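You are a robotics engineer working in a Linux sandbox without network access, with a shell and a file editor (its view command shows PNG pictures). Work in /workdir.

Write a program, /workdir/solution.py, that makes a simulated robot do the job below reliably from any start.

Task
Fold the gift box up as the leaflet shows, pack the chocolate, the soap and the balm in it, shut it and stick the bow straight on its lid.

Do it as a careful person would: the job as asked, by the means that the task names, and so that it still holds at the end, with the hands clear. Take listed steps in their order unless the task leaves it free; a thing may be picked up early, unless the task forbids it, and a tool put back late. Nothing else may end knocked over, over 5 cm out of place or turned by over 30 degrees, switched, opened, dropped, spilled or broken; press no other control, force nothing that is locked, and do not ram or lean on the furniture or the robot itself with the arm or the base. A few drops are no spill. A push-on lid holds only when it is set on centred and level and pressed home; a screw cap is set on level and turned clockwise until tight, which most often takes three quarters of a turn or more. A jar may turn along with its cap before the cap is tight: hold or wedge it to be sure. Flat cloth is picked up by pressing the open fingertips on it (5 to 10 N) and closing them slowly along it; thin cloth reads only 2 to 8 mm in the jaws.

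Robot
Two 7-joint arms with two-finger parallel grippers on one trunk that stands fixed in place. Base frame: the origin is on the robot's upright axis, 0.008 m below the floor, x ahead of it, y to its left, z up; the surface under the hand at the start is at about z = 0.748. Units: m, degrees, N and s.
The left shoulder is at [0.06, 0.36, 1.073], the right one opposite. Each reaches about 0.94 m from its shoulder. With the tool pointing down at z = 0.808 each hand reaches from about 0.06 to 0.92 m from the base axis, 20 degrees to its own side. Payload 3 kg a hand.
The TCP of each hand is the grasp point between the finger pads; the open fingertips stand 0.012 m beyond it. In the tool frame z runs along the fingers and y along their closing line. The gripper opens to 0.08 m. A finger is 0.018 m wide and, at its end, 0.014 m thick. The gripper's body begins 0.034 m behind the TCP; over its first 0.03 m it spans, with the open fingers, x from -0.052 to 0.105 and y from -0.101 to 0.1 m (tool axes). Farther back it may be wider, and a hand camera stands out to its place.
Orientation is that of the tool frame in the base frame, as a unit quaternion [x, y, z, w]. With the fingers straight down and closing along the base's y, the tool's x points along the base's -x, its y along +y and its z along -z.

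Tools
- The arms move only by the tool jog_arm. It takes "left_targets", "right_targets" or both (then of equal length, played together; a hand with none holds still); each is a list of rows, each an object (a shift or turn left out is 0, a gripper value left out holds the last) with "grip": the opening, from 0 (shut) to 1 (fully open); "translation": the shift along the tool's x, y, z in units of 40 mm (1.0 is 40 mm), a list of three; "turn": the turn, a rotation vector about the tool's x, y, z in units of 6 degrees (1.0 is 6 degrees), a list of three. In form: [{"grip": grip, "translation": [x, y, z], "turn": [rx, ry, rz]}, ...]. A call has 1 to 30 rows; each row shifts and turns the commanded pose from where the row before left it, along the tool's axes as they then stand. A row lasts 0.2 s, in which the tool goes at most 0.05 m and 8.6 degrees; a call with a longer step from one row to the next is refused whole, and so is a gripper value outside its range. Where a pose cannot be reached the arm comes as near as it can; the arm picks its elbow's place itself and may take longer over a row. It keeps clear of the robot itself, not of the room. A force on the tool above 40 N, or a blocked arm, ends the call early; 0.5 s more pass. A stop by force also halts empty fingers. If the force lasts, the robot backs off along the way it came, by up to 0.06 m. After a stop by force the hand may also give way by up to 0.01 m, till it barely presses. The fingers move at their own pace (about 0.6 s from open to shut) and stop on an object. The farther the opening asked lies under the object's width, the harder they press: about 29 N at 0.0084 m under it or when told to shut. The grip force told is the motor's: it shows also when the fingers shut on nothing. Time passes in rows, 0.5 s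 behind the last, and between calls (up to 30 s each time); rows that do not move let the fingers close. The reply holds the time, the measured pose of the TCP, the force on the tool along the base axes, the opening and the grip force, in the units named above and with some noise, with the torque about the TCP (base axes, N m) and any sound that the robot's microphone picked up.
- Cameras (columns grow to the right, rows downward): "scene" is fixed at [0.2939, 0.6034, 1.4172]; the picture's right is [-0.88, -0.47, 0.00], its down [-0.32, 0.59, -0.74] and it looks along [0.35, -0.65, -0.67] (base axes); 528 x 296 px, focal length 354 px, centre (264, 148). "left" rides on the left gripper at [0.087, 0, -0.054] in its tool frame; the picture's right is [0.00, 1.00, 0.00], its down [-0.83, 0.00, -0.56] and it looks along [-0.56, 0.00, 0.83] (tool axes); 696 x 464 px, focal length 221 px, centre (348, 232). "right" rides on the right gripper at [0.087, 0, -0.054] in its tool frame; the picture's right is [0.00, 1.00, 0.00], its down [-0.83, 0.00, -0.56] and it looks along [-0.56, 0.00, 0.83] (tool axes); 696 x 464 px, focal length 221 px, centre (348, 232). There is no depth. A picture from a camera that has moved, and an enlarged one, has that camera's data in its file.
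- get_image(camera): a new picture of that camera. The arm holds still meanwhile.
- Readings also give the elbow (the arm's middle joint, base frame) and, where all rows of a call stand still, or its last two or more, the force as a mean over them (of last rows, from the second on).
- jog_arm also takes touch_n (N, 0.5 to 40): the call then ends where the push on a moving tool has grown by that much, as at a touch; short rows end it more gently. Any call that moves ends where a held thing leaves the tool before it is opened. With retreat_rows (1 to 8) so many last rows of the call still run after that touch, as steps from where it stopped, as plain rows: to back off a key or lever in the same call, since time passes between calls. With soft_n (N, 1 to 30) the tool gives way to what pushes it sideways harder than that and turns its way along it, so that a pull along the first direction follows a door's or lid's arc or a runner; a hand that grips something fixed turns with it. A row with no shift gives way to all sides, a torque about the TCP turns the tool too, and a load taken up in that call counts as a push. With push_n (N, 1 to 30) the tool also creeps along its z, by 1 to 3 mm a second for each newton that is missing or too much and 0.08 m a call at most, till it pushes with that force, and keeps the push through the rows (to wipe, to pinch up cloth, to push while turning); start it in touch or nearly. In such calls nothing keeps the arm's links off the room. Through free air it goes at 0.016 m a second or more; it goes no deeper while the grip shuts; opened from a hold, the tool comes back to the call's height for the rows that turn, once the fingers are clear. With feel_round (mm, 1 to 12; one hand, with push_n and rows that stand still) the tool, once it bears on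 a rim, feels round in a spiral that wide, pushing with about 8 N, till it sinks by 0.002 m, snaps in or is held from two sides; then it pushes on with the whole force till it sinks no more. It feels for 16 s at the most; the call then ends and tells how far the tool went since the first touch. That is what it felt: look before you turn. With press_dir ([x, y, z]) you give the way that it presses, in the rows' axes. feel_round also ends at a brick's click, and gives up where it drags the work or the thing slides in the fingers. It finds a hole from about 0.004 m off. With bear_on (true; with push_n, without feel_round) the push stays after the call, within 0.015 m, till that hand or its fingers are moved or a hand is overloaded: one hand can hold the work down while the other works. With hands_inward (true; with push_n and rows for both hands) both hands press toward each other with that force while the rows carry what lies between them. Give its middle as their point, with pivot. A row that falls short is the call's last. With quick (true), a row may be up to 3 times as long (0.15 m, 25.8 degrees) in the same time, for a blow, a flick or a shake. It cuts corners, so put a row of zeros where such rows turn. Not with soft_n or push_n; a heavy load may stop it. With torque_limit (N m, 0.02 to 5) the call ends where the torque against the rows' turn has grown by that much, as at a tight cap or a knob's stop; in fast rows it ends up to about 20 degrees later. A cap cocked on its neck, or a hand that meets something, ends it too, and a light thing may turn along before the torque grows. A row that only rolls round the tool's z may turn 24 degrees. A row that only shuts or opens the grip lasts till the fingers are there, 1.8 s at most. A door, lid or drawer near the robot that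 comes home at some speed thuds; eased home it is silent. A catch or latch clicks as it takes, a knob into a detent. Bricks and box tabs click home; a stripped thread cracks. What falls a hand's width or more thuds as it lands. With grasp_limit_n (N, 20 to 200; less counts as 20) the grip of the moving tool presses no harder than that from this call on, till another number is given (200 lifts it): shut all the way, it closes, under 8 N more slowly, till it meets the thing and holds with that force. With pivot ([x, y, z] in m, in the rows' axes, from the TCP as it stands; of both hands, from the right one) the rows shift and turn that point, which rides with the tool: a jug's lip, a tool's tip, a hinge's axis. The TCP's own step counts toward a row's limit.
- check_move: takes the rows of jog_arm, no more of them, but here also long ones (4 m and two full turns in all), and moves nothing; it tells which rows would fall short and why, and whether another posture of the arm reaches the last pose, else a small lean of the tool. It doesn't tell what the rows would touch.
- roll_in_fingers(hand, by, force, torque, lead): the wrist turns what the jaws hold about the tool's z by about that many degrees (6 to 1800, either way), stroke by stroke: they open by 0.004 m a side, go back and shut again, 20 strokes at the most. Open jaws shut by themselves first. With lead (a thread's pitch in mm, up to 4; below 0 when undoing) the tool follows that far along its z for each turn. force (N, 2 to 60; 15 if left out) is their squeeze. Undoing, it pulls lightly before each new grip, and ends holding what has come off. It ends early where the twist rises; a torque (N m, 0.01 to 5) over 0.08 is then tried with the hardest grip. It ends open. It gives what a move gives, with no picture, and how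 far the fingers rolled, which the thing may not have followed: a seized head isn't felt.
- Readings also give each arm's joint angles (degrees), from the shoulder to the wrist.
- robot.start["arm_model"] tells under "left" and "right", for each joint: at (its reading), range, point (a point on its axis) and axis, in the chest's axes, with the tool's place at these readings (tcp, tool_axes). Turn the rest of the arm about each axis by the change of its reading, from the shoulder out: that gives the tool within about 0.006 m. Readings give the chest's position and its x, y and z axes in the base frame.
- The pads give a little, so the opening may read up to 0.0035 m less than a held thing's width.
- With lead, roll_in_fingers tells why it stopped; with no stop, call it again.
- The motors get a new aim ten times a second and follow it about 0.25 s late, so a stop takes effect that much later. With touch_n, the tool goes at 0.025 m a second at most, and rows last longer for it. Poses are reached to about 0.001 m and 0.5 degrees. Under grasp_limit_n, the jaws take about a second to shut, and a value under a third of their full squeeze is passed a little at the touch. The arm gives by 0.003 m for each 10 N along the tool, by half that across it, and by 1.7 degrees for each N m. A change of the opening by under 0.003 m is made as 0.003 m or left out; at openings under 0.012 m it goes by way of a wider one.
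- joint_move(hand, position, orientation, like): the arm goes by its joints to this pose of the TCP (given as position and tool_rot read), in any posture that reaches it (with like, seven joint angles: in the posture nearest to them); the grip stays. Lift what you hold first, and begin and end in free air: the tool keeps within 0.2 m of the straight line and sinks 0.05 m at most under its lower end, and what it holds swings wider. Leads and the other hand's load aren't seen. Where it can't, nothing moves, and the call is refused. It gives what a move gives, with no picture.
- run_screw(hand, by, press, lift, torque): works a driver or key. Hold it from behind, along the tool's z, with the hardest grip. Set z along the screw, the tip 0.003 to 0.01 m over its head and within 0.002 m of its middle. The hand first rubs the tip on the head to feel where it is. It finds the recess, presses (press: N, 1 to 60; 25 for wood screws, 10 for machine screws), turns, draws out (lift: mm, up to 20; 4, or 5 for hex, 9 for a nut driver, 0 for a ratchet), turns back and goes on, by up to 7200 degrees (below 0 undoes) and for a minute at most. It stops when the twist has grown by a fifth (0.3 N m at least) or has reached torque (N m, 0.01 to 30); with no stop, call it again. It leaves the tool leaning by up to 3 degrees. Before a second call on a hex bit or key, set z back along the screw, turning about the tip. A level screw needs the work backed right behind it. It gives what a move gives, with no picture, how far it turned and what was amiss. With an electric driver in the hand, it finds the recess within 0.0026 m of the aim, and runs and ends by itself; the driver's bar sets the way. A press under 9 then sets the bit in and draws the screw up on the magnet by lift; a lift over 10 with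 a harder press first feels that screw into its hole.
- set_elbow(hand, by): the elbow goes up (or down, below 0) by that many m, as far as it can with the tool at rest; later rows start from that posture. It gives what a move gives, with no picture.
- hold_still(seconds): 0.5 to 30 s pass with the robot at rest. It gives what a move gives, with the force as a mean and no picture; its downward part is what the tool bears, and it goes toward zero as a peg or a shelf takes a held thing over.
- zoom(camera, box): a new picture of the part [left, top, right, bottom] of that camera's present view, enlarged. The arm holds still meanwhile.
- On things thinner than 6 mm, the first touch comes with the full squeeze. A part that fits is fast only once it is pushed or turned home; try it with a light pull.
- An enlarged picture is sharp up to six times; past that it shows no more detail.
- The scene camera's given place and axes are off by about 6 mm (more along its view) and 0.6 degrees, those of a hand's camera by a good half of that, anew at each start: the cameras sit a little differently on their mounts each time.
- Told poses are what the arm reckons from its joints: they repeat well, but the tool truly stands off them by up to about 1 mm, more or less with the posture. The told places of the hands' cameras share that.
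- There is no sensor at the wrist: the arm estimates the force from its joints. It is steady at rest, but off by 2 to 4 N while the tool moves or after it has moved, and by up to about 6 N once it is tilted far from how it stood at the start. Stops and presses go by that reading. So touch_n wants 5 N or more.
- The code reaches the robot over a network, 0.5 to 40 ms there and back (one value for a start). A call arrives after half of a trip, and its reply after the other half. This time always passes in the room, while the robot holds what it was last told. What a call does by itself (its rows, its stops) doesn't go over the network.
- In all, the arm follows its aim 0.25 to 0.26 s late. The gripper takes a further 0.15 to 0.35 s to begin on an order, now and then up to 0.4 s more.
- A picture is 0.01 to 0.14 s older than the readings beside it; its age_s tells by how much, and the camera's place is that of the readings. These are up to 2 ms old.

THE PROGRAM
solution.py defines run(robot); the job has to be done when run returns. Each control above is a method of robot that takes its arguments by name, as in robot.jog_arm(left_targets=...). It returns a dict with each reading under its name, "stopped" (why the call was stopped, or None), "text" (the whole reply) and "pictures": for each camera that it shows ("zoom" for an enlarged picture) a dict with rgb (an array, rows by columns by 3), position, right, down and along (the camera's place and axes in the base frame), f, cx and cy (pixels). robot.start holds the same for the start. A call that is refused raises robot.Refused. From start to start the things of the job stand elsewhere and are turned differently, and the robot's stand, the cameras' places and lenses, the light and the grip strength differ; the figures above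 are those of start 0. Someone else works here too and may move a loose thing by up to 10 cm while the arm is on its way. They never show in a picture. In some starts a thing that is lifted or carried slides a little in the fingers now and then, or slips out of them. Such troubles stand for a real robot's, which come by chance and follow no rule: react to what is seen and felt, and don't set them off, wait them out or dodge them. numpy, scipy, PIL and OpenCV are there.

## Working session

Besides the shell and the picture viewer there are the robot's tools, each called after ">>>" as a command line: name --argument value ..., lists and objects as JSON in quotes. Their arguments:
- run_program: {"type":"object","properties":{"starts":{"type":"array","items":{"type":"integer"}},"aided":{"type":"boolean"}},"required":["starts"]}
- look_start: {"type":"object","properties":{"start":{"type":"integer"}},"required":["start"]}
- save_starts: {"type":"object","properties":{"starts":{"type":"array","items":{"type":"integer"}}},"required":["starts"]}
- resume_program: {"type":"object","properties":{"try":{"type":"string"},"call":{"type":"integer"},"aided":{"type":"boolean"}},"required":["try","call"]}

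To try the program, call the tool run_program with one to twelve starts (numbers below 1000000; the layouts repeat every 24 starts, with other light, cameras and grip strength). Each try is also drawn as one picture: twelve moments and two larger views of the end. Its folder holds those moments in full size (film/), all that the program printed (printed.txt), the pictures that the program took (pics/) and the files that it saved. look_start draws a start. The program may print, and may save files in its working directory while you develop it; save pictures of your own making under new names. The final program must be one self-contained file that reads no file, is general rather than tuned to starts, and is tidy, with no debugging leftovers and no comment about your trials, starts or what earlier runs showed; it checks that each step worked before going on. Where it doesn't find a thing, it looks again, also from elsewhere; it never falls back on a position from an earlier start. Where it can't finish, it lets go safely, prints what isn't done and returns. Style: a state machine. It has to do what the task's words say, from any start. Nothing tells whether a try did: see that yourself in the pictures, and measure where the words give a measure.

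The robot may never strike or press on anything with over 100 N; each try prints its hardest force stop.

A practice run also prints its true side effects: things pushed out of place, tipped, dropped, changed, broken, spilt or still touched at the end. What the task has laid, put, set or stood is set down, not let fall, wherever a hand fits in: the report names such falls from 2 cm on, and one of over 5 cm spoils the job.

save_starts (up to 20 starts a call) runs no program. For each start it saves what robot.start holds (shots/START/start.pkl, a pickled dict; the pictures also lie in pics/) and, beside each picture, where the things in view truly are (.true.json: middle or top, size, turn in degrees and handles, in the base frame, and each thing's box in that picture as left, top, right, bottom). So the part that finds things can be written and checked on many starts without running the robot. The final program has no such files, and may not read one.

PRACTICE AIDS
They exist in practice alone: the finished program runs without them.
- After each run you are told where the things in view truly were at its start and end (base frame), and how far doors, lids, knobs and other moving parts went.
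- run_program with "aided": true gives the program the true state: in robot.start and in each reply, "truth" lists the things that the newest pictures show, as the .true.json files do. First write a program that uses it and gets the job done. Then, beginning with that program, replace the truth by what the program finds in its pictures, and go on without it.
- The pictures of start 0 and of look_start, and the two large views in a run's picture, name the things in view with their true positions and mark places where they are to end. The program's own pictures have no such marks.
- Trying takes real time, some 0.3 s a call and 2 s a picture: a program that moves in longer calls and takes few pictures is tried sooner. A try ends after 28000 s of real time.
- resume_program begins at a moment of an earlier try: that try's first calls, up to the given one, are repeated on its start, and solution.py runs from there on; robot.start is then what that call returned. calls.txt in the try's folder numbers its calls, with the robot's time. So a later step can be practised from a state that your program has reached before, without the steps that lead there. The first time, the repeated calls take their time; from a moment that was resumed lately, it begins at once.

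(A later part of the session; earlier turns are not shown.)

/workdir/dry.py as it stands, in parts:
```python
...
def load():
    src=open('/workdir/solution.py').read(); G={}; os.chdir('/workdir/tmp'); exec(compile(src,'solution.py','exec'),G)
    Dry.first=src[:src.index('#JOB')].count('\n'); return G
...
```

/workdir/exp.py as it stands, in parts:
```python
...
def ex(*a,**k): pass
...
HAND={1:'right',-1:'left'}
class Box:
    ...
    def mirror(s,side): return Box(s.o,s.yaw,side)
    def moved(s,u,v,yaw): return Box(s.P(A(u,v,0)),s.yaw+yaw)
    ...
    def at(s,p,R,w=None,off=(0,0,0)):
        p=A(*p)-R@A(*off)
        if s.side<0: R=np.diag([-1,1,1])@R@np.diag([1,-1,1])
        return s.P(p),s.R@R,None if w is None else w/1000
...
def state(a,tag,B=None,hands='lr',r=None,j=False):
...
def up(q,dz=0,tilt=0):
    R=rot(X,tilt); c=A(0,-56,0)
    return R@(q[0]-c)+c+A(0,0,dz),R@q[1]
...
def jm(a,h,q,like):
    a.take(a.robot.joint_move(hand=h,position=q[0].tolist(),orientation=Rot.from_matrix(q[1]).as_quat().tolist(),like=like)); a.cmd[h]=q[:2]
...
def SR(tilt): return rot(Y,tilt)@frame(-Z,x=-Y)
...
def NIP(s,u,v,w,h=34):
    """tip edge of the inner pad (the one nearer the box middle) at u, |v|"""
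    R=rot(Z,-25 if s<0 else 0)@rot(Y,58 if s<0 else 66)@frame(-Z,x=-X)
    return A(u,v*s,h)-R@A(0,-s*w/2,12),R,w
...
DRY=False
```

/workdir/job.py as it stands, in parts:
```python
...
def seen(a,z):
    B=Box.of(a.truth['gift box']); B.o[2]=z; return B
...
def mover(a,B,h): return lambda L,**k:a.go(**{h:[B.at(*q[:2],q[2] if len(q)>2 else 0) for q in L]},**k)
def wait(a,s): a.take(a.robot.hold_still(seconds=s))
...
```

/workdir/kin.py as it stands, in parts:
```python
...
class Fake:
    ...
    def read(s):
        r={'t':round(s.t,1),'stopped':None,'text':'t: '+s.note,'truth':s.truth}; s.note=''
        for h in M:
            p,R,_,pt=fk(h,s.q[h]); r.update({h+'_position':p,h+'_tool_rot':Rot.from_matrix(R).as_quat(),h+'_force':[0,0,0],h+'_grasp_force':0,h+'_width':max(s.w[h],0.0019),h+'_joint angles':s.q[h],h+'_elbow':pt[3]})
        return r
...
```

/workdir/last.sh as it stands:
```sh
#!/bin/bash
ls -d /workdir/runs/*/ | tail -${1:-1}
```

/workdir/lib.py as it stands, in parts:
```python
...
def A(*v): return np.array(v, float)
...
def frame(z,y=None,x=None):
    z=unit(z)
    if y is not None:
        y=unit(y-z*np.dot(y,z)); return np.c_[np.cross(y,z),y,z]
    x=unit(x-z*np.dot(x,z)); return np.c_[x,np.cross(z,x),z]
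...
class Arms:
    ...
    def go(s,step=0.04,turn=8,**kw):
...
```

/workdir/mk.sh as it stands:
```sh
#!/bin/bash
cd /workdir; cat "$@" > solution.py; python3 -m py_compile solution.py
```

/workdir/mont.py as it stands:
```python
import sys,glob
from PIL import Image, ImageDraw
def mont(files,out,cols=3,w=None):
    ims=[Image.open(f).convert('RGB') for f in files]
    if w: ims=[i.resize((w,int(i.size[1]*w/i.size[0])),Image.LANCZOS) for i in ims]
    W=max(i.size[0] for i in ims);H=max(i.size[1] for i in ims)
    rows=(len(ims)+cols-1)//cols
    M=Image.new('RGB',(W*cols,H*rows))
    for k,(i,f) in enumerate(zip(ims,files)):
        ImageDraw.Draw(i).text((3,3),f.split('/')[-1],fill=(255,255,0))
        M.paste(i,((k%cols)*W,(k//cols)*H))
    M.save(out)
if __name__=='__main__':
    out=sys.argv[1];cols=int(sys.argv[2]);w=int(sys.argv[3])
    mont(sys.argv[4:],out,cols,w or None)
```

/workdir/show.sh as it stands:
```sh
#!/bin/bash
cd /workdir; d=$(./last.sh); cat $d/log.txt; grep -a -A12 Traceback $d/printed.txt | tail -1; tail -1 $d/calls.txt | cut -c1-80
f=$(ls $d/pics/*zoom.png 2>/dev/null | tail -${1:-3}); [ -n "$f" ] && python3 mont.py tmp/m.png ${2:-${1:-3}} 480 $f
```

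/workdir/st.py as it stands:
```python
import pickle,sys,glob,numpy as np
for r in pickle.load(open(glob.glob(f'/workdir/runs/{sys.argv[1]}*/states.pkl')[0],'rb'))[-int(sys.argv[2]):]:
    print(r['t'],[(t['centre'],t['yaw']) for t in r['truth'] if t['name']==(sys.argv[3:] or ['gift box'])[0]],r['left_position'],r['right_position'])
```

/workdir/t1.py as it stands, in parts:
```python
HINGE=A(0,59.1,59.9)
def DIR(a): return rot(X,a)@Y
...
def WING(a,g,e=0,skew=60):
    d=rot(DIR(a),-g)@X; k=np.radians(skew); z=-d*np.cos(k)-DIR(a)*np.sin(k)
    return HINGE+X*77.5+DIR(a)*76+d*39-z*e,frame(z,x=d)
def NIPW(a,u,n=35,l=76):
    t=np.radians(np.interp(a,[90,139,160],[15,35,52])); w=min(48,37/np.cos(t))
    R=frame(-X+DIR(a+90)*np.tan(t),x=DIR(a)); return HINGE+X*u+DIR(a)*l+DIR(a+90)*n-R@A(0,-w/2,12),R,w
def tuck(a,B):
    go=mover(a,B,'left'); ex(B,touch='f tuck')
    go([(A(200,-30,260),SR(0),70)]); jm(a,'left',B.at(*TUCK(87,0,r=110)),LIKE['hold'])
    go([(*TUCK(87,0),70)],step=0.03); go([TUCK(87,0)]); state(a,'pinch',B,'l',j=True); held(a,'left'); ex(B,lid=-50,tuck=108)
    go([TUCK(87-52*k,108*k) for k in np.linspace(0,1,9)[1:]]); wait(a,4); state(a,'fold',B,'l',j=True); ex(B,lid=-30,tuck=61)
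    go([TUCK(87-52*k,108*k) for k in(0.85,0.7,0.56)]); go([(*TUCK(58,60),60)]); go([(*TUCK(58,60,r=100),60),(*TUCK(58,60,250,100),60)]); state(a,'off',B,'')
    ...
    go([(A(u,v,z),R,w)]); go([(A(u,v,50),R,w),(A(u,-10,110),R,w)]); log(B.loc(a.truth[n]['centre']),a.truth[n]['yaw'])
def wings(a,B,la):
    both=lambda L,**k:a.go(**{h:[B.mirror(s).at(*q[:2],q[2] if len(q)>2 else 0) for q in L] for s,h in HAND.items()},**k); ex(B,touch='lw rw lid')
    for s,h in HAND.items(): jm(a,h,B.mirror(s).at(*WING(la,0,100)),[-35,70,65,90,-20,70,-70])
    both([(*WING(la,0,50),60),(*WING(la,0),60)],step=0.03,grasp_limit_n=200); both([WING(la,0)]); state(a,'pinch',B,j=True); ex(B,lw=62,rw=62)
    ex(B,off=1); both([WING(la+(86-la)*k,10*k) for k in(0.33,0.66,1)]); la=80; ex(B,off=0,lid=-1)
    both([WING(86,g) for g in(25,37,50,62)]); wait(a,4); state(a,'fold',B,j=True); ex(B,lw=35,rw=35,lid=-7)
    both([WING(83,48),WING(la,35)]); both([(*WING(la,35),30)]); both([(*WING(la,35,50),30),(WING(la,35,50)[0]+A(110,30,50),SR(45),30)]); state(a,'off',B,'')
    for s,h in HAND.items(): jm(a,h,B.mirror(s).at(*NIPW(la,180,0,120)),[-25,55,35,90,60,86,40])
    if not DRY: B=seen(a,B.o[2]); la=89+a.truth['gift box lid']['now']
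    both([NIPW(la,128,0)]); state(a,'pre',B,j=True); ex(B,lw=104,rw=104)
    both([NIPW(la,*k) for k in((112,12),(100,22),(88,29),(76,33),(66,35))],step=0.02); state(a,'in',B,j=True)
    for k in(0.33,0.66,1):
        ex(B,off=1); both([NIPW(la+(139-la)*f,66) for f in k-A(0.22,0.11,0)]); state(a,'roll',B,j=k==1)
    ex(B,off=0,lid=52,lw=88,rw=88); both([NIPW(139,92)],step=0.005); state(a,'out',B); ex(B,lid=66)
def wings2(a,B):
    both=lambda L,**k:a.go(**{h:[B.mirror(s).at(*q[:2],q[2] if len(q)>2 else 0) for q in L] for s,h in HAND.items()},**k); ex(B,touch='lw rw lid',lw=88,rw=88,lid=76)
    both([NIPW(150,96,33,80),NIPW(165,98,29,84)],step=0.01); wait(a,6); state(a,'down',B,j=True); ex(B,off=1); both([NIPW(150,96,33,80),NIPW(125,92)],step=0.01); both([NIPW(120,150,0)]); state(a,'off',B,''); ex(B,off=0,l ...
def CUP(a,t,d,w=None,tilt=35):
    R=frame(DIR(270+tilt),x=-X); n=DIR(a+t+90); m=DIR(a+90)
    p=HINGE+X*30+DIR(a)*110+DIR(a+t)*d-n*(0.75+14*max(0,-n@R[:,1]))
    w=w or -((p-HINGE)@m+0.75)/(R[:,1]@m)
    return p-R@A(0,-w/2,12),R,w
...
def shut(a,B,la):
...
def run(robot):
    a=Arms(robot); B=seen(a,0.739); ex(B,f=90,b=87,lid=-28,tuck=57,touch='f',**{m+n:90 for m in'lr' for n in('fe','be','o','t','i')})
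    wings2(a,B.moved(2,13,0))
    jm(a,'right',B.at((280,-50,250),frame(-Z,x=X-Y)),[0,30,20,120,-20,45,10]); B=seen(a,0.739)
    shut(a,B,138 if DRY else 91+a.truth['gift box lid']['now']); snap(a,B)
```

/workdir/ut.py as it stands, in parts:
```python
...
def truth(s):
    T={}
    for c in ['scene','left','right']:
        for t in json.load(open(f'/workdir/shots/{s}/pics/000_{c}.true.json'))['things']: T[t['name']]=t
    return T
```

>>> resume_program --try "047_start19" --call 172 --aided true

```text
start 19: the program crashed; ended at 383 s after 16 calls; force stops 1, the hardest at 44 N; side effects: gift box flap is still touched; picture: runs/048_start19/film.png
truly, at the start (base frame, m): gift box middle [0.6, 0.074, 0.739], turned -84.0 degrees; chocolate middle [0.636, -0.328, 0.754], turned -71.0 degrees; gift box inside top [0.604, 0.075, 0.74], turned -84.0 degrees; soap middle [0.594, -0.251, 0.755], turned -71.0 degrees; balm middle [0.684, -0.221, 0.754], turned -71.0 degrees; bow middle [0.779, -0.266, 0.757], turned -71.0 degrees; gift box front wall middle [0.515, 0.065, 0.739], turned to 0.0 degrees (shut 90.0, open 0.0); gift box left front ear middle [0.505, 0.173, 0.739], turned to -0.0 degrees (shut 90.0, open 0.0); gift box left outer wall middle [0.588, 0.19, 0.739], turned to -0.0 degrees (shut 90.0, open 0.0); gift box left wall top middle [0.584, 0.222, 0.739], turned to 0.0 degrees (shut 90.0, open 0.0); gift box back wall middle [0.686, 0.083, 0.739], turned to -0.0 degrees (shut 90.0, open 0.0); gift box right front ear middle [0.528, -0.042, 0.739], turned to -0.0 degrees (shut 90.0, open 0.0); gift box left inner wall middle [0.581, 0.254, 0.739], turned to 0.0 degrees (shut 90.0, open 0.0); gift box left back ear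 middle [0.673, 0.191, 0.739], turned to 0.0 degrees (shut 90.0, open 0.0); gift box right outer wall middle [0.612, -0.041, 0.739], turned to -0.0 degrees (shut 90.0, open 0.0); gift box right wall top middle [0.616, -0.073, 0.739], turned to 0.0 degrees (shut 90.0, open 0.0)
truly, at the end (base frame, m): gift box middle [0.476, 0.065, 0.739], turned -88.0 degrees; chocolate middle [0.472, 0.103, 0.748], turned -91.0 degrees; gift box inside top [0.48, 0.065, 0.74], turned -88.0 degrees; soap middle [0.454, 0.05, 0.749], turned -98.0 degrees; balm middle [0.501, 0.038, 0.748], turned -88.0 degrees; bow middle [0.779, -0.266, 0.757], turned -71.0 degrees; gift box tuck flap middle [0.488, 0.065, 0.873], turned to 155.2 degrees (shut 90.0, open 0.0); gift box lid middle [0.51, 0.066, 0.85], turned to 21.1 degrees (shut 90.0, open 0.0); gift box left lid wing middle [0.489, 0.153, 0.843], turned to 62.1 degrees (shut 90.0, open 0.0); gift box left wall top middle [0.474, 0.149, 0.799], turned to 96.9 degrees (shut 90.0, open 0.0); gift box back wall middle [0.532, 0.066, 0.769], turned to 91.1 degrees (shut 90.0, open 0.0); gift box left inner wall middle [0.474, 0.146, 0.769], turned to 83.5 degrees (shut 90.0, open 0.0); gift box left outer wall middle [0.474, 0.151, 0.769], turned to 89.6 degrees (shut 90.0, open 0.0); gift box left front ear middle [0.442, 0.148, 0.767], turned to 89.5 degrees (shut 90.0, open 0.0); gift box right lid wing middle [0.495, -0.024, 0.844], turned to 58.1 degrees (shut 90.0, open 0.0); gift box front wall middle [0.42, 0.063, 0.768], turned to 89.4 degrees (shut 90.0, open 0.0)
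truly, parts that move: gift box front wall turns from 90 (shut) to 0 (open) degrees: 0 at the start, 0 to 89.4 on the way, 89.4 at the end; gift box left front ear turns from 90 (shut) to 0 (open) degrees: -0 at the start, -0 to 89.5 on the way, 89.5 at the end; gift box left outer wall turns from 90 (shut) to 0 (open) degrees: -0 at the start, -0 to 89.6 on the way, 89.6 at the end; gift box left wall top turns from 90 (shut) to 0 (open) degrees: 0 at the start, 0 to 98.1 on the way, 96.9 at the end; gift box back wall turns from 90 (shut) to 0 (open) degrees: -0 at the start, -0 to 91.3 on the way, 91.1 at the end; gift box right front ear turns from 90 (shut) to 0 (open) degrees: -0 at the start, -0 to -0 on the way, -0 at the end; gift box left inner wall turns from 90 (shut) to 0 (open) degrees: 0 at the start, 0 to 84.8 on the way, 83.5 at the end; gift box left back ear turns from 90 (shut) to 0 (open) degrees: 0 at the start, 0 to 0 on the way, 0 at the end
Traceback (most recent call last):
  File "solution.py", line 304, in run
    shut(a,B,138 if DRY else 91+a.truth['gift box lid']['now']); snap(a,B)
    ~~~~^^^^^^^^^^^^^^^^^^^^^^^^^^^^^^^^^^^^^^^^^^^^^^^^^^^^^^^
  File "solution.py", line 293, in shut
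    ex(B,lid=k[0]-87,tuck=k[1]); R([CUP(*k)],step=0.012); state(a,f'cup{k[:2]}',B,'r',j=k[0]==158)
                                 ~^^^^^^^^^^^^^^^^^^^^^^
  File "solution.py", line 199, in <lambda>
    def mover(a,B,h): return lambda L,**k:a.go(**{h:[B.at(*q[:2],q[2] if len(q)>2 else 0) for q in L]},**k)
                                          ~~~~^^^^^^^^^^^^^^^^^^^^^^^^^^^^^^^^^^^^^^^^^^^^^^^^^^^^^^^^^^^^^
  File "solution.py", line 64, in go
    return s.play(paths,**kw)
           ~~~~~~^^^^^^^^^^^^
  File "solution.py", line 48, in play
    if 'touch_n' not in kw: raise RuntimeError(r['stopped'] or r['text'][r['text'].find('out of reach')-12:][:300])
                            ^^^^^^^^^^^^^^^^^^^^^^^^^^^^^^^^^^^^^^^^^^^^^^^^^^^^^^^^^^^^^^^^^^^^^^^^^^^^^^^^^^^^^^^
RuntimeError: stopped in row 1 (right hand): the force on the tool passed its limit at 44 N (the readings are from after the stop); the commanded pose is now the measured one
```

```bash
cd /workdir && ./show.sh 1
```

```text
down 361.4 b=91 li=85 lw=64 lo=90 lt=94 lid=18 rbe=90 ri=90 rw=60 ro=90 rt=89 | -3,-78,0 y0 t0 L[-86.9,-24.0,77.0]F[-1,-1,0]w48.6J[-7,32,21,121,46,43,-19] R[86.8,-23.0,77.2]F[1,-1,-1]w48.3J[-3,41,31,111,36,38,-6]
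off 364.2 lid=15 | -3,-78,0 y0 t0 
stop 370.7 f=89 | 0,0,0 y0 t0 L[59.2,74.8,39.1]F[0,1,-1]w0.0J[-24,55,36,106,40,56,43]
cup(106.2, 57) 377.6 tuck=57 | 0,0,0 y0 t0 R[30.4,21.1,218.5]F[1,1,3]w76.3
cup(107.2, 75) 378.5 lid=18 tuck=73 | 0,0,0 y0 t0 R[30.3,14.4,203.2]F[1,0,3]w76.2
cup(108.2, 95) 379.4 lid=20 tuck=95 | 0,0,0 y0 t0 R[30.2,14.3,184.9]F[0,0,4]w76.2
cup(109.2, 113) 380.8 tuck=118 | -1,0,0 y0 t0 R[30.0,13.0,167.4]F[1,0,4]w60.0
cup(144, 113) 382.5 li=82 lw=62 lt=98 lid=26 rw=58 rt=98 tuck=141 | 1,-35,0 y0 t1 R[30.0,-30.2,117.7]F[4,5,22]w37.8
    def mover(a,B,h): return lambda L,**k:a.go(**{h:[B.at(*q[:2],q[2] if len(q)>2 else 0) for q in L]},**k)
188 383.4 s jog_arm
```

```bash
cd /workdir; python3 st.py 048 17 | head -5; python3 - <<'E'
import pickle,glob
for r in pickle.load(open(glob.glob('runs/048*/states.pkl')[0],'rb'))[:3]:
    print(r['t'],[(t['name'][9:],t['now']) for t in r['truth'] if 'now' in t and ('lid' in t['name'])],r['left_force'],r['right_force'])
E
python3 st.py 047 38 | head -9
```

```text
353.2 [([0.588, 0.065, 0.739], -88.0)] [0.5919, 0.1522, 0.8414] [0.6008, -0.0251, 0.8412]
354.9 [([0.523, 0.064, 0.739], -88.0)] [0.574, 0.1494, 0.8161] [0.581, -0.024, 0.8164]
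361.4 [([0.523, 0.064, 0.739], -88.0)] [0.574, 0.1495, 0.816] [0.5811, -0.0241, 0.8162]
363.3 [([0.523, 0.064, 0.739], -88.0)] [0.6047, 0.1561, 0.8553] [0.611, -0.0281, 0.8562]
364.2 [([0.523, 0.064, 0.739], -88.0)] [0.6371, 0.2166, 0.8762] [0.6481, -0.086, 0.8771]
353.2 [('left lid wing', 87.3), ('right lid wing', 87.4), ('lid', 38.3)] [1.0, 0.6, 0.8] [-2.2, 1.8, -1.7]
354.9 [('left lid wing', 63.8), ('right lid wing', 60.3), ('lid', 17.7)] [-1.0, 0.7, -0.2] [-1.5, -0.8, -0.6]
361.4 [('left lid wing', 63.8), ('right lid wing', 60.3), ('lid', 17.7)] [-1.0, 0.8, -0.3] [-1.4, -1.0, -0.6]
344.3 [([0.603, 0.065, 0.739], -88.0)] [0.6928, 0.2557, 0.9136] [0.7119, -0.1173, 0.9126]
345.7 [([0.603, 0.065, 0.739], -88.0)] [0.6872, 0.2032, 0.8698] [0.7012, -0.066, 0.8699]
347.2 [([0.597, 0.066, 0.739], -88.0)] [0.6564, 0.1396, 0.8764] [0.6635, -0.0059, 0.8761]
348.3 [([0.596, 0.066, 0.739], -88.0)] [0.6315, 0.1368, 0.872] [0.6384, -0.0054, 0.8717]
349.9 [([0.594, 0.066, 0.739], -87.0)] [0.6094, 0.132, 0.86] [0.6171, -0.0029, 0.8595]
351.5 [([0.591, 0.066, 0.739], -87.0)] [0.5926, 0.1266, 0.8421] [0.5997, 0.0003, 0.8417]
353.2 [([0.588, 0.065, 0.739], -88.0)] [0.5918, 0.1523, 0.8413] [0.6011, -0.0251, 0.8414]
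354.1 [([0.587, 0.064, 0.739], -87.0)] [0.5832, 0.152, 0.8247] [0.5926, -0.0262, 0.8242]
359.6 [([0.587, 0.065, 0.739], -87.0)] [0.5831, 0.152, 0.8249] [0.5926, -0.0261, 0.8243]
```

```bash
cd /workdir
python3 - <<'E'
s=open('/workdir/t1.py').read()
a=s.index("def NIPW"); b=s.index("def tuck")
s=s[:a]+'''def NIPW(a,u,n=35):
    f=min(a+57,180); m=DIR(f+90); R=frame(-X+m*0.7,x=DIR(f)); w=55
    return HINGE+X*u+DIR(a)*110+DIR(f)*np.interp(a,[120,150],[12,2])+m*44+DIR(a+90)*(n-35)-R@A(0,-w/2,12),R,w
'''+s[b:]
a=s.index("    for s,h in HAND.items(): jm(a,h,B.mirror(s).at(*NIPW(la,180"); b=s.index("def CUP")
s=s[:a]+'''def wings2(a,B,la):
    both=lambda L,**k:a.go(**{h:[B.mirror(s).at(*q[:2],q[2] if len(q)>2 else 0) for q in L] for s,h in HAND.items()},**k); ex(B,touch='lw rw lid tuck',lw=34,rw=34,lid=la-87)
    for s,h in HAND.items(): jm(a,h,B.mirror(s).at(*up(NIPW(la,180,0),40)),[-20,50,30,95,50,70,10])
    both([NIPW(la,128,-5)]); state(a,'pre',B,j=True); ex(B,lw=104,rw=104)
    both([NIPW(la,*k) for k in((112,8),(100,19),(88,28),(76,33),(68,35))],step=0.02); state(a,'in',B,j=True)
    for k in(0.33,0.66,1):
        ex(B,off=1); both([NIPW(la+(140-la)*f,68) for f in k-A(0.22,0.11,0)],step=0.01); state(a,'roll',B,j=k==1)
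    ex(B,off=0,lid=53,lw=88,rw=88); both([NIPW(140,97)],step=0.006); state(a,'out',B); ex(B,lid=75)
    both([NIPW(150,97),NIPW(162,97)],step=0.01); wait(a,6); state(a,'down',B,j=True); ex(B,off=1)
    both([NIPW(t,97) for t in(150,138,122)],step=0.01); both([NIPW(118,170)]); state(a,'off',B,''); ex(B,off=0,lid=50)
'''+s[b:]
s=s.replace("    wings2(a,B.moved(2,13,0))","    wings2(a,B,76)")
s=s.replace("    shut(a,B,138 if DRY","    assert DRY or a.truth['gift box lid']['now']>31\n    shut(a,B,132 if DRY")
open('/workdir/t1.py','w').write(s)
E
./mk.sh lib.py exp.py job.py t1.py; python3 dry.py 047 339.1; grep " 339.1 " runs/047*/calls.txt
```

```text
  pre [-19, 56, 26, 76, 38, 85, 16] [-6, 64, 29, 64, 37, 83, 23]
  in [-17, 49, 29, 88, 42, 78, 14] [-4, 57, 31, 75, 41, 74, 22]
  roll [-27, 32, 43, 127, 68, 36, -49] [-16, 42, 47, 118, 62, 26, -40]
  down [-29, 35, 41, 130, 69, 35, -55] [-19, 45, 47, 121, 65, 24, -48]
L43  l.f+/lbe:-0@1
  stop [-18, 63, 32, 85, 35, 64, 50] [-5, 2, 21, 130, -1, 49, -30]
  cup(158, 110) [-18, 63, 32, 85, 35, 64, 50] [-7, 59, 60, 107, -106, 58, 16]
t 72
164 339.1 s jog_arm
```

>>> resume_program --try "047_start19" --call 164 --aided true

```text
start 19: the program crashed; ended at 366 s after 13 calls; force stops 0; side effects: none; picture: runs/049_start19/film.png
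truly, at the start (base frame, m): gift box middle [0.6, 0.074, 0.739], turned -84.0 degrees; chocolate middle [0.636, -0.328, 0.754], turned -71.0 degrees; gift box inside top [0.604, 0.075, 0.74], turned -84.0 degrees; soap middle [0.594, -0.251, 0.755], turned -71.0 degrees; balm middle [0.684, -0.221, 0.754], turned -71.0 degrees; bow middle [0.779, -0.266, 0.757], turned -71.0 degrees; gift box front wall middle [0.515, 0.065, 0.739], turned to 0.0 degrees (shut 90.0, open 0.0); gift box left front ear middle [0.505, 0.173, 0.739], turned to -0.0 degrees (shut 90.0, open 0.0); gift box left outer wall middle [0.588, 0.19, 0.739], turned to -0.0 degrees (shut 90.0, open 0.0); gift box left wall top middle [0.584, 0.222, 0.739], turned to 0.0 degrees (shut 90.0, open 0.0); gift box back wall middle [0.686, 0.083, 0.739], turned to -0.0 degrees (shut 90.0, open 0.0); gift box right front ear middle [0.528, -0.042, 0.739], turned to -0.0 degrees (shut 90.0, open 0.0); gift box left inner wall middle [0.581, 0.254, 0.739], turned to 0.0 degrees (shut 90.0, open 0.0); gift box left back ear middle [0.673, 0.191, 0.739], turned to 0.0 degrees (shut 90.0, open 0.0); gift box right outer wall middle [0.612, -0.041, 0.739], turned to -0.0 degrees (shut 90.0, open 0.0); gift box right wall top middle [0.616, -0.073, 0.739], turned to 0.0 degrees (shut 90.0, open 0.0)
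truly, at the end (base frame, m): gift box middle [0.495, 0.062, 0.739], turned -88.0 degrees; chocolate middle [0.499, 0.096, 0.748], turned -90.0 degrees; gift box inside top [0.499, 0.062, 0.74], turned -88.0 degrees; soap middle [0.466, 0.046, 0.749], turned -91.0 degrees; balm middle [0.52, 0.033, 0.748], turned -88.0 degrees; bow middle [0.779, -0.266, 0.757], turned -71.0 degrees; gift box left lid wing middle [0.538, 0.159, 0.856], turned to 33.5 degrees (shut 90.0, open 0.0); gift box left wall top middle [0.492, 0.145, 0.799], turned to 94.5 degrees (shut 90.0, open 0.0); gift box left outer wall middle [0.492, 0.148, 0.769], turned to 89.6 degrees (shut 90.0, open 0.0); gift box lid middle [0.554, 0.064, 0.853], turned to -6.2 degrees (shut 90.0, open 0.0); gift box left inner wall middle [0.492, 0.142, 0.769], turned to 84.8 degrees (shut 90.0, open 0.0); gift box tuck flap middle [0.538, 0.063, 0.925], turned to 56.8 degrees (shut 90.0, open 0.0); gift box left front ear middle [0.46, 0.144, 0.767], turned to 89.5 degrees (shut 90.0, open 0.0); gift box back wall middle [0.55, 0.064, 0.769], turned to 91.2 degrees (shut 90.0, open 0.0); gift box right lid wing middle [0.545, -0.033, 0.856], turned to 33.0 degrees (shut 90.0, open 0.0); gift box front wall middle [0.438, 0.06, 0.768], turned to 89.4 degrees (shut 90.0, open 0.0)
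truly, parts that move: gift box front wall turns from 90 (shut) to 0 (open) degrees: 0 at the start, 0 to 89.4 on the way, 89.4 at the end; gift box left front ear turns from 90 (shut) to 0 (open) degrees: -0 at the start, -0 to 89.5 on the way, 89.5 at the end; gift box left outer wall turns from 90 (shut) to 0 (open) degrees: -0 at the start, -0 to 89.6 on the way, 89.6 at the end; gift box left wall top turns from 90 (shut) to 0 (open) degrees: 0 at the start, 0 to 94.5 on the way, 94.5 at the end; gift box back wall turns from 90 (shut) to 0 (open) degrees: -0 at the start, -0 to 91.2 on the way, 91.2 at the end; gift box right front ear turns from 90 (shut) to 0 (open) degrees: -0 at the start, -0 to -0 on the way, -0 at the end; gift box left inner wall turns from 90 (shut) to 0 (open) degrees: 0 at the start, 0 to 84.8 on the way, 84.8 at the end; gift box left back ear turns from 90 (shut) to 0 (open) degrees: 0 at the start, 0 to 0 on the way, 0 at the end
Traceback (most recent call last):
  File "solution.py", line 304, in run
    assert DRY or a.truth['gift box lid']['now']>31
           ^^^^^^^^^^^^^^^^^^^^^^^^^^^^^^^^^^^^^^^^
AssertionError
```

```bash
cd /workdir && ./show.sh 1
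```

```text
pre 344.1 b=90 lw=33 lo=90 lt=94 lid=-14 rbe=90 ri=90 rw=33 ro=90 rt=89 tuck=57 | 0,0,0 y0 t0 L[-122.0,106.3,156.2]F[0,1,0]w54.9J[-23,58,33,76,32,83,18] R[122.1,105.8,155.5]F[0,-4,-2]w54.9J[-13,68,41,64,26,79,27]
in 345.9 li=85 | 4,-45,0 y-4 t0 L[-62.3,67.4,166.0]F[-2,-1,-2]w54.9J[-22,52,36,88,36,75,17] R[62.2,67.3,165.3]F[1,-1,-2]w54.9J[-12,62,43,76,30,70,26]
roll 347.7 lid=-6 | 9,-57,0 y-2 t0 L[-62.1,28.3,161.3]F[1,0,0]w54.9 R[62.3,28.6,161.2]F[-1,0,-2]w54.9
roll 349.5  | 10,-81,0 y1 t0 L[-61.3,-6.2,143.8]F[0,0,-1]w54.9 R[61.9,-5.9,144.1]F[2,-1,1]w54.9
roll 351.2 lw=39 lid=2 | 0,-91,0 y-1 t0 L[-65.8,-27.3,123.8]F[-7,5,20]w54.1J[-37,36,52,128,59,31,-44] R[66.6,-28.5,125.2]F[9,-2,22]w54.9J[-30,53,61,121,36,17,-24]
out 352.7 b=92 lw=33 lid=-1 | 0,-97,0 y-1 t0 L[-90.8,-30.2,117.0]F[0,0,1]w54.9 R[90.7,-30.2,117.1]F[-2,-1,0]w54.9
down 360.7 lid=3 | 0,-109,0 y0 t0 L[-93.0,-46.6,83.6]F[-5,-2,11]w54.9J[-40,41,51,131,59,29,-50] R[92.8,-46.8,83.9]F[5,-1,10]w54.9J[-34,58,61,124,36,13,-30]
off 364.1 lid=-6 | -1,-108,0 y0 t0 
AssertionError
177 366.1 s joint_move
```

```bash
cd /workdir
python3 - <<'E'
s=open('/workdir/t1.py').read()
s=s.replace("skew=60","skew=25")
a=s.index("def wings(a"); b=s.index("def wings2")
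s=s[:a]+'''def wings(a,B,la):
    both=lambda L,**k:a.go(**{h:[B.mirror(s).at(*q[:2],q[2] if len(q)>2 else 0) for q in L] for s,h in HAND.items()},**k); ex(B,touch='lw rw lid')
    for s,h in HAND.items(): jm(a,h,B.mirror(s).at(*up(WING(la,0,80),50)),[-45,80,70,95,-5,65,-80])
    both([(*WING(la,0,50),60),(*WING(la,0),60)],step=0.03,grasp_limit_n=200); both([WING(la,0)]); state(a,'pinch',B,j=True); ex(B,lid=-37)
    both([WING(50,10)])
    for s,h in HAND.items():
        go=mover(a,B.mirror(s),h); ex(B,**{h[0]+'w':100}); go([WING(50,g) for g in np.linspace(25,100,6)]); wait(a,4); state(a,'fold',B,j=True); ex(B,**{h[0]+'w':50})
        go([WING(50,g) for g in np.linspace(85,35 if s>0 else 52,4)])
    ex(B,lid=-19); both([WING(68,52)]); state(a,'rest',B,j=True); both([(*WING(68,52),30)]); both([(*WING(68,52,50),30),(WING(68,52,50)[0]+A(110,0,50),SR(45),30)]); state(a,'off',B,'')
'''+s[b:]
s=s.replace("    wings2(a,B,76)","    wings(a,B,60); wings2(a,seen(a,0.739),68)").replace("lw=34,rw=34","lw=52,rw=52")
s=s.replace("NIPW(la,128,-5)","NIPW(la,128,20)").replace("((112,8),(100,19),(88,28),(76,33),(68,35))","((100,35),(68,35))").replace("(68,35))],step=0.02","(68,35))],step=0.008")
open('/workdir/t1.py','w').write(s)
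E
./mk.sh lib.py exp.py job.py t1.py; grep -B3 -m3 joint_move runs/047*/calls.txt | tail -1; sed -n 152,158p runs/047*/calls.txt; python3 dry.py 047 315.5
```

```text
77 169.0 s joint_move
152 312.1 s jog_arm
153 313.2 s jog_arm
154 315.1 s jog_arm
155 318.6 s joint_move
156 322.0 s joint_move
157 323.4 s jog_arm
158 324.9 s jog_arm
  pinch [-51, 79, 67, 96, -1, 54, -72] [-32, 83, 68, 84, -1, 54, -69]
  fold [-50, 74, 65, 99, 2, 48, -60] [56, 40, -27, 101, -9, 27, 48]
  fold [57, 33, -36, 117, -4, 18, 42] [-28, 60, 57, 104, 4, 20, -38]
  rest [-40, 47, 57, 133, 4, -19, -39] [-17, 48, 48, 121, 7, -17, -33]
  pre [-19, 56, 26, 77, 39, 89, 21] [-6, 66, 29, 60, 38, 89, 29]
  in [-16, 54, 28, 81, 42, 83, 22] [-2, 65, 31, 63, 40, 83, 31]
  roll [-27, 31, 43, 128, 70, 35, -50] [-16, 42, 47, 118, 62, 27, -40]
  down [-29, 35, 41, 130, 71, 34, -56] [-19, 45, 47, 121, 64, 26, -47]
L43  l.f+/lbe:-0@1
  stop [-19, 63, 33, 87, 36, 63, 49] [-5, 2, 21, 129, -1, 49, -32]
  cup(158, 110) [-19, 63, 33, 87, 36, 63, 49] [-7, 58, 60, 108, -106, 57, 15]
t 105
```

>>> resume_program --try "047_start19" --call 154 --aided true

```text
start 19: the program crashed; ended at 380 s after 27 calls; force stops 0; side effects: none; picture: runs/050_start19/film.png
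truly, at the start (base frame, m): gift box middle [0.6, 0.074, 0.739], turned -84.0 degrees; chocolate middle [0.636, -0.328, 0.754], turned -71.0 degrees; gift box inside top [0.604, 0.075, 0.74], turned -84.0 degrees; soap middle [0.594, -0.251, 0.755], turned -71.0 degrees; balm middle [0.684, -0.221, 0.754], turned -71.0 degrees; bow middle [0.779, -0.266, 0.757], turned -71.0 degrees; gift box front wall middle [0.515, 0.065, 0.739], turned to 0.0 degrees (shut 90.0, open 0.0); gift box left front ear middle [0.505, 0.173, 0.739], turned to -0.0 degrees (shut 90.0, open 0.0); gift box left outer wall middle [0.588, 0.19, 0.739], turned to -0.0 degrees (shut 90.0, open 0.0); gift box left wall top middle [0.584, 0.222, 0.739], turned to 0.0 degrees (shut 90.0, open 0.0); gift box back wall middle [0.686, 0.083, 0.739], turned to -0.0 degrees (shut 90.0, open 0.0); gift box right front ear middle [0.528, -0.042, 0.739], turned to -0.0 degrees (shut 90.0, open 0.0); gift box left inner wall middle [0.581, 0.254, 0.739], turned to 0.0 degrees (shut 90.0, open 0.0); gift box left back ear middle [0.673, 0.191, 0.739], turned to 0.0 degrees (shut 90.0, open 0.0); gift box right outer wall middle [0.612, -0.041, 0.739], turned to -0.0 degrees (shut 90.0, open 0.0); gift box right wall top middle [0.616, -0.073, 0.739], turned to 0.0 degrees (shut 90.0, open 0.0)
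truly, at the end (base frame, m): gift box middle [0.628, 0.068, 0.739], turned -87.0 degrees; chocolate middle [0.631, 0.103, 0.748], turned -88.0 degrees; gift box inside top [0.632, 0.068, 0.74], turned -87.0 degrees; soap middle [0.599, 0.052, 0.749], turned -90.0 degrees; balm middle [0.654, 0.041, 0.748], turned -86.0 degrees; bow middle [0.779, -0.266, 0.757], turned -71.0 degrees; gift box left lid wing middle [0.63, 0.148, 0.836], turned to 85.4 degrees (shut 90.0, open 0.0); gift box left wall top middle [0.623, 0.152, 0.799], turned to 94.5 degrees (shut 90.0, open 0.0); gift box left outer wall middle [0.623, 0.154, 0.769], turned to 89.6 degrees (shut 90.0, open 0.0); gift box left inner wall middle [0.623, 0.149, 0.769], turned to 84.8 degrees (shut 90.0, open 0.0); gift box tuck flap middle [0.6, 0.066, 0.892], turned to 61.7 degrees (shut 90.0, open 0.0); gift box lid middle [0.655, 0.07, 0.846], turned to 30.2 degrees (shut 90.0, open 0.0); gift box front wall middle [0.571, 0.065, 0.768], turned to 89.4 degrees (shut 90.0, open 0.0); gift box back wall middle [0.683, 0.071, 0.769], turned to 90.6 degrees (shut 90.0, open 0.0); gift box right lid wing middle [0.639, -0.011, 0.836], turned to 85.7 degrees (shut 90.0, open 0.0); gift box right wall top middle [0.633, -0.016, 0.799], turned to 88.8 degrees (shut 90.0, open 0.0)
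truly, parts that move: gift box front wall turns from 90 (shut) to 0 (open) degrees: 0 at the start, 0 to 89.4 on the way, 89.4 at the end; gift box left front ear turns from 90 (shut) to 0 (open) degrees: -0 at the start, -0 to -0 on the way, -0 at the end; gift box left outer wall turns from 90 (shut) to 0 (open) degrees: -0 at the start, -0 to 89.6 on the way, 89.6 at the end; gift box left wall top turns from 90 (shut) to 0 (open) degrees: 0 at the start, 0 to 94.5 on the way, 94.5 at the end; gift box back wall turns from 90 (shut) to 0 (open) degrees: -0 at the start, -0 to 90.6 on the way, 90.6 at the end; gift box right front ear turns from 90 (shut) to 0 (open) degrees: -0 at the start, -0 to -0 on the way, -0 at the end; gift box left inner wall turns from 90 (shut) to 0 (open) degrees: 0 at the start, 0 to 84.8 on the way, 84.8 at the end; gift box left back ear turns from 90 (shut) to 0 (open) degrees: 0 at the start, 0 to 0 on the way, 0 at the end
Traceback (most recent call last):
  File "solution.py", line 306, in run
    assert DRY or a.truth['gift box lid']['now']>31
           ^^^^^^^^^^^^^^^^^^^^^^^^^^^^^^^^^^^^^^^^
AssertionError
```

```bash
cd /workdir && ./show.sh 1
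```

```text
pinch 325.2 b=89 lo=90 lt=94 lid=-29 rbe=90 ri=90 ro=90 rt=89 tuck=57 | 0,1,0 y0 t0 L[-116.6,96.8,126.1]F[0,-1,2]w1.9J[-50,78,66,96,1,54,-73] R[116.5,96.9,125.9]F[0,-2,-2]w1.9J[-32,81,66,83,1,54,-70]
fold 333.5 lw=10 lid=-40 rw=100 | 0,1,0 y0 t0 L[-115.9,102.6,122.8]F[0,1,-1]w1.9J[-49,74,64,99,4,48,-61] R[70.5,78.8,145.5]F[1,1,4]w1.9J[58,40,-29,101,-7,27,46]
fold 343.8 li=85 lw=100 lid=-42 rw=34 | -1,1,0 y0 t0 L[-70.1,78.5,144.9]F[1,-2,3]w1.9J[58,34,-37,117,-3,18,40] R[110.7,91.7,134.6]F[-1,-1,8]w1.9J[-27,59,56,104,8,21,-41]
rest 347.2 lw=52 lid=-24 rw=51 | -1,1,0 y0 t0 L[-102.2,59.6,146.5]F[-2,0,9]w1.9J[-41,47,58,133,6,-19,-40] R[102.8,58.9,145.8]F[0,1,9]w1.9J[-18,48,50,121,10,-17,-36]
off 351.7  | 0,1,0 y0 t0 
pre 357.8  | 0,0,0 y0 t0 L[-122.1,95.1,158.2]F[-2,2,0]w54.9J[-27,60,38,78,30,85,26] R[122.2,95.8,157.2]F[0,-3,-2]w54.7J[-14,72,45,60,23,85,35]
in 359.9 lw=110 lid=-25 rw=111 tuck=60 | -1,0,0 y0 t0 L[-62.5,81.4,163.3]F[-2,0,-2]w55.0J[-24,59,40,82,32,79,27] R[62.2,81.6,163.3]F[2,-3,-4]w55.0J[-10,71,46,63,24,79,36]
roll 361.6 b=91 lid=-4 rw=109 tuck=74 | -1,0,0 y0 t0 L[-62.5,37.8,163.9]F[-3,1,-1]w55.2 R[62.8,38.1,163.3]F[1,-1,0]w55.4
roll 363.3 lid=22 tuck=82 | -1,1,0 y0 t0 L[-62.3,-2.6,146.2]F[0,-1,2]w55.2 R[62.5,-2.4,145.8]F[1,0,0]w55.2
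roll 365.0 lw=104 lid=46 rw=104 tuck=78 | -1,9,0 y0 t0 L[-62.5,-31.2,116.2]F[-1,0,3]w55.2J[-44,45,61,131,49,22,-38] R[62.5,-31.0,115.9]F[2,-1,1]w55.0J[-32,58,63,122,23,14,-16]
out 366.5 lw=87 lid=37 rw=87 tuck=85 | -2,15,0 y0 t0 L[-91.3,-30.7,116.4]F[0,-1,1]w55.0 R[91.2,-30.9,116.2]F[-1,-1,0]w54.7
down 374.5 f=89 tuck=95 | -2,15,0 y0 t0 L[-91.3,-48.1,79.4]F[0,-1,1]w54.9J[-47,48,59,133,49,20,-44] R[90.9,-47.9,79.5]F[0,-3,1]w55.0J[-36,62,61,125,22,12,-20]
off 377.7 tuck=62 | -3,26,0 y0 t0 
AssertionError
181 379.8 s joint_move
```

```bash
cd /workdir
sed -i 's/f=min(a+57,180)/f=min(a+40,177)/; s/+DIR(f)\*np.interp(a,\[120,150\],\[12,2\])//; s/    wings(a,B,60); wings2(a,seen(a,0.739),68)/    wings2(a,B,66)/' t1.py; sed -i 's/HINGE=A(0,59.1,59.9)/HINGE=A(0,56,60)/; s/+m\*44+/+m*46+/; s/x=DIR(f)); w=55/x=DIR(f)); w=57/; s/(68,35))/(69,35))/; s/\*f,68)/*f,69)/' t1.py; ./mk.sh lib.py exp.py job.py t1.py; grep " 351.7 " runs/050*/calls.txt; python3 dry.py 050 351.7
```

```text
168 351.7 s jog_arm
L117 JM SHORT 
L116 right SHORT 0.005 
  pre [-18, 67, 26, 63, 42, 101, 39] [1, 91, 41, 21, 31, 108, 56]
L116  rJ2:2@3 rJ4:0@3
  in [-15, 64, 28, 69, 44, 95, 39] [9, 96, 40, 9, 35, 108, 60]
L116 right SHORT 0.072 rJ2:4@0 rJ4:3@0
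L116 right SHORT 0.150 rJ2:4@0 rJ4:3@0
L116 right SHORT 0.215 rJ2:4@0 rJ4:3@0
  roll [-26, 32, 41, 127, 67, 37, -45] [22, 95, 4, 9, 53, 70, 1]
L116 right SHORT 0.223 rJ2:4@0 rJ4:3@0
L116 right SHORT 0.240 rJ2:4@0 rJ4:3@0
  down [-28, 35, 40, 130, 68, 36, -52] [19, 95, 4, 9, 53, 73, 0]
L116 right SHORT 0.178 rJ2:4@0 rJ4:3@0
L116 right SHORT 0.176 rJ2:4@0 rJ4:3@0
L43  l.f+/lbe:-0@1
  stop [-19, 63, 33, 87, 36, 63, 49] [-5, 2, 21, 129, -1, 49, -32]
  cup(158, 110) [-19, 63, 33, 87, 36, 63, 49] [-7, 58, 60, 108, -106, 57, 16]
t 73
```

```bash
cd /workdir && sed -i 's/f=min(a+40,177); m=DIR(f+90); R=frame(-X+m\*0.7,x=DIR(f)); w=57/f=np.clip(a+40,116,177); m=DIR(f+90); t=np.radians(np.interp(a,[66,120],[20,35])); R=frame(-X+m*np.tan(t),x=DIR(f)); w=46.7\/np.cos(t)/' t1.py; ./mk.sh lib.py exp.py job.py t1.py; python3 dry.py 050 351.7
```

```text
  pre [-25, 57, 28, 85, 51, 84, 23] [-12, 65, 31, 72, 50, 81, 29]
  in [-21, 55, 31, 89, 54, 78, 22] [-8, 63, 33, 74, 52, 75, 29]
  roll [-26, 32, 41, 127, 67, 37, -45] [-14, 41, 44, 116, 60, 30, -36]
  down [-28, 35, 40, 130, 68, 36, -52] [-17, 44, 44, 120, 63, 29, -43]
L43  l.f+/lbe:-0@1
  stop [-19, 63, 33, 87, 36, 63, 49] [-5, 2, 21, 129, -1, 49, -32]
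  cup(158, 110) [-19, 63, 33, 87, 36, 63, 49] [-7, 58, 60, 108, -106, 57, 16]
t 73
```

>>> resume_program --try "050_start19" --call 168 --aided true

```text
start 19: the program ran to its end; ended at 430 s after 39 calls; force stops 0; side effects: none; picture: runs/051_start19/film.png
truly, at the start (base frame, m): gift box middle [0.6, 0.074, 0.739], turned -84.0 degrees; chocolate middle [0.636, -0.328, 0.754], turned -71.0 degrees; gift box inside top [0.604, 0.075, 0.74], turned -84.0 degrees; soap middle [0.594, -0.251, 0.755], turned -71.0 degrees; balm middle [0.684, -0.221, 0.754], turned -71.0 degrees; bow middle [0.779, -0.266, 0.757], turned -71.0 degrees; gift box front wall middle [0.515, 0.065, 0.739], turned to 0.0 degrees (shut 90.0, open 0.0); gift box left front ear middle [0.505, 0.173, 0.739], turned to -0.0 degrees (shut 90.0, open 0.0); gift box left outer wall middle [0.588, 0.19, 0.739], turned to -0.0 degrees (shut 90.0, open 0.0); gift box left wall top middle [0.584, 0.222, 0.739], turned to 0.0 degrees (shut 90.0, open 0.0); gift box back wall middle [0.686, 0.083, 0.739], turned to -0.0 degrees (shut 90.0, open 0.0); gift box right front ear middle [0.528, -0.042, 0.739], turned to -0.0 degrees (shut 90.0, open 0.0); gift box left inner wall middle [0.581, 0.254, 0.739], turned to 0.0 degrees (shut 90.0, open 0.0); gift box left back ear middle [0.673, 0.191, 0.739], turned to 0.0 degrees (shut 90.0, open 0.0); gift box right outer wall middle [0.612, -0.041, 0.739], turned to -0.0 degrees (shut 90.0, open 0.0); gift box right wall top middle [0.616, -0.073, 0.739], turned to 0.0 degrees (shut 90.0, open 0.0)
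truly, at the end (base frame, m): gift box middle [0.599, 0.067, 0.739], turned -88.0 degrees; chocolate middle [0.603, 0.102, 0.748], turned -90.0 degrees; gift box inside top [0.603, 0.067, 0.74], turned -88.0 degrees; soap middle [0.57, 0.052, 0.749], turned -91.0 degrees; balm middle [0.624, 0.039, 0.748], turned -88.0 degrees; bow middle [0.779, -0.266, 0.757], turned -71.0 degrees; gift box right wall top middle [0.601, -0.016, 0.799], turned to 88.8 degrees (shut 90.0, open 0.0); gift box left wall top middle [0.596, 0.151, 0.799], turned to 94.5 degrees (shut 90.0, open 0.0); gift box right lid wing middle [0.597, -0.011, 0.784], turned to 88.8 degrees (shut 90.0, open 0.0); gift box right front ear middle [0.569, -0.017, 0.767], turned to 89.5 degrees (shut 90.0, open 0.0); gift box left lid wing middle [0.593, 0.145, 0.784], turned to 88.8 degrees (shut 90.0, open 0.0); gift box left outer wall middle [0.596, 0.153, 0.769], turned to 89.6 degrees (shut 90.0, open 0.0); gift box right outer wall middle [0.601, -0.019, 0.769], turned to 89.6 degrees (shut 90.0, open 0.0); gift box left inner wall middle [0.596, 0.148, 0.769], turned to 84.8 degrees (shut 90.0, open 0.0); gift box right inner wall middle [0.601, -0.014, 0.769], turned to 90.5 degrees (shut 90.0, open 0.0); gift box right back ear middle [0.632, -0.015, 0.767], turned to 89.5 degrees (shut 90.0, open 0.0)
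truly, parts that move: gift box front wall turns from 90 (shut) to 0 (open) degrees: 0 at the start, 0 to 89.4 on the way, 89.4 at the end; gift box left front ear turns from 90 (shut) to 0 (open) degrees: -0 at the start, -0 to -0 on the way, -0 at the end; gift box left outer wall turns from 90 (shut) to 0 (open) degrees: -0 at the start, -0 to 89.6 on the way, 89.6 at the end; gift box left wall top turns from 90 (shut) to 0 (open) degrees: 0 at the start, 0 to 94.5 on the way, 94.5 at the end; gift box back wall turns from 90 (shut) to 0 (open) degrees: -0 at the start, -0 to 91.3 on the way, 91 at the end; gift box right front ear turns from 90 (shut) to 0 (open) degrees: -0 at the start, -0 to 89.5 on the way, 89.5 at the end; gift box left inner wall turns from 90 (shut) to 0 (open) degrees: 0 at the start, 0 to 84.8 on the way, 84.8 at the end; gift box left back ear turns from 90 (shut) to 0 (open) degrees: 0 at the start, 0 to 0 on the way, 0 at the end
```

```bash
cd /workdir && ./show.sh 1
```

```text
pre 356.6 b=90 lw=52 lo=90 lt=94 lid=-24 rbe=90 ri=90 rw=51 ro=90 rt=89 tuck=57 | 0,0,0 y0 t0 L[-131.5,97.7,146.3]F[-1,1,-1]w49.9J[-24,57,28,84,51,84,23] R[130.7,97.7,146.4]F[0,-3,-2]w49.8J[-19,70,44,73,38,75,34]
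in 358.6 li=85 lw=112 rw=113 | -1,0,0 y0 t0 L[-72.1,84.5,152.4]F[-2,1,-3]w49.9J[-21,55,30,88,54,79,22] R[72.0,84.0,152.4]F[2,-2,-2]w49.9J[-16,69,46,75,40,70,34]
roll 361.5 lw=108 lid=-1 rw=119 | 0,-3,0 y-1 t0 L[-68.2,41.8,158.8]F[0,0,0]w51.5 R[67.9,42.5,159.7]F[1,-2,0]w43.5
roll 363.7 lid=23 rw=109 | 0,-3,0 y-1 t0 L[-63.9,3.2,145.8]F[0,0,2]w54.7 R[63.9,3.4,144.8]F[1,-2,-2]w56.8
roll 365.9 lw=106 lid=49 rfe=90 rw=107 | 0,-2,0 y-1 t0 L[-63.3,-29.1,115.1]F[-1,-1,0]w56.5J[-25,31,40,127,67,38,-45] R[62.8,-29.4,115.5]F[1,-2,-1]w56.8J[-27,52,58,119,38,21,-23]
out 367.4 lw=88 rw=88 | -2,-3,0 y-2 t0 L[-91.3,-28.9,115.4]F[-1,1,0]w56.3 R[90.7,-29.0,115.2]F[-1,-2,-2]w56.8
down 375.4  | -2,-3,0 y-2 t0 L[-90.8,-49.1,78.3]F[0,0,2]w56.3J[-27,34,39,130,69,37,-52] R[90.5,-49.4,78.5]F[0,-2,1]w56.8J[-30,55,57,123,38,18,-28]
off 378.6  | -2,-3,0 y-2 t0 
stop 385.6 f=89 | 0,0,0 y0 t0 L[59.6,74.8,39.6]F[-2,2,0]w0.0J[-20,64,34,85,33,64,50]
cup(141.1, 57) 391.8  | 0,0,0 y0 t0 R[29.6,-41.0,154.0]F[-1,2,2]w75.8
cup(142.1, 75) 392.6 lid=52 tuck=74 | 0,0,0 y0 t0 R[29.5,-36.2,138.6]F[0,0,3]w75.7
cup(143.1, 95) 393.6 tuck=93 | 0,1,0 y0 t0 R[29.8,-28.2,128.1]F[2,-1,3]w75.8
cup(144.1, 113) 395.5 tuck=112 | 0,1,0 y0 t0 R[30.2,-24.2,117.0]F[1,-1,2]w60.0
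cup(145.1, 113) 396.9 lid=54 | 0,1,0 y0 t0 R[30.0,-34.1,109.4]F[0,0,2]w35.4
cup(151, 113) 398.1 lid=61 | 0,1,0 y0 t0 R[30.3,-37.4,101.2]F[0,-1,3]w33.0
cup(158, 110) 398.8 lid=68 tuck=109 | 0,1,0 y0 t0 R[30.3,-41.1,92.1]F[1,1,4]w33.0J[0,52,52,107,-100,52,18]
free 400.2 tuck=104 | 0,0,0 y0 t0 R[30.2,-59.6,93.8]F[0,1,2]w45.0
p168 401.4 lid=77 tuck=100 | 0,0,0 y0 t0 R[29.9,-64.1,77.4]F[1,1,4]w45.0
p176 402.5 lid=82 tuck=97 | 0,0,0 y0 t0 R[30.7,-66.4,68.9]F[3,-1,14]w46.1
p180 403.2  | 0,0,0 y0 t0 R[30.9,-66.7,67.9]F[6,-1,25]w47.5
p182 404.4  | 0,0,0 y0 t0 R[30.8,-66.1,67.2]F[8,-1,31]w48.3
held 410.9  | 0,0,0 y0 t0 R[31.0,-66.0,67.2]F[8,-1,30]w48.3
172 412.5  | 0,0,0 y1 t0 R[30.5,-66.6,70.4]F[1,0,1]w45.0
off 414.8  | 0,0,0 y1 t0 
w 421.2  | 0,0,0 y1 t0 
w 425.8  | 0,0,0 y1 t0 
w 430.3  | 0,0,0 y1 t0 
207 430.3 s zoom
```

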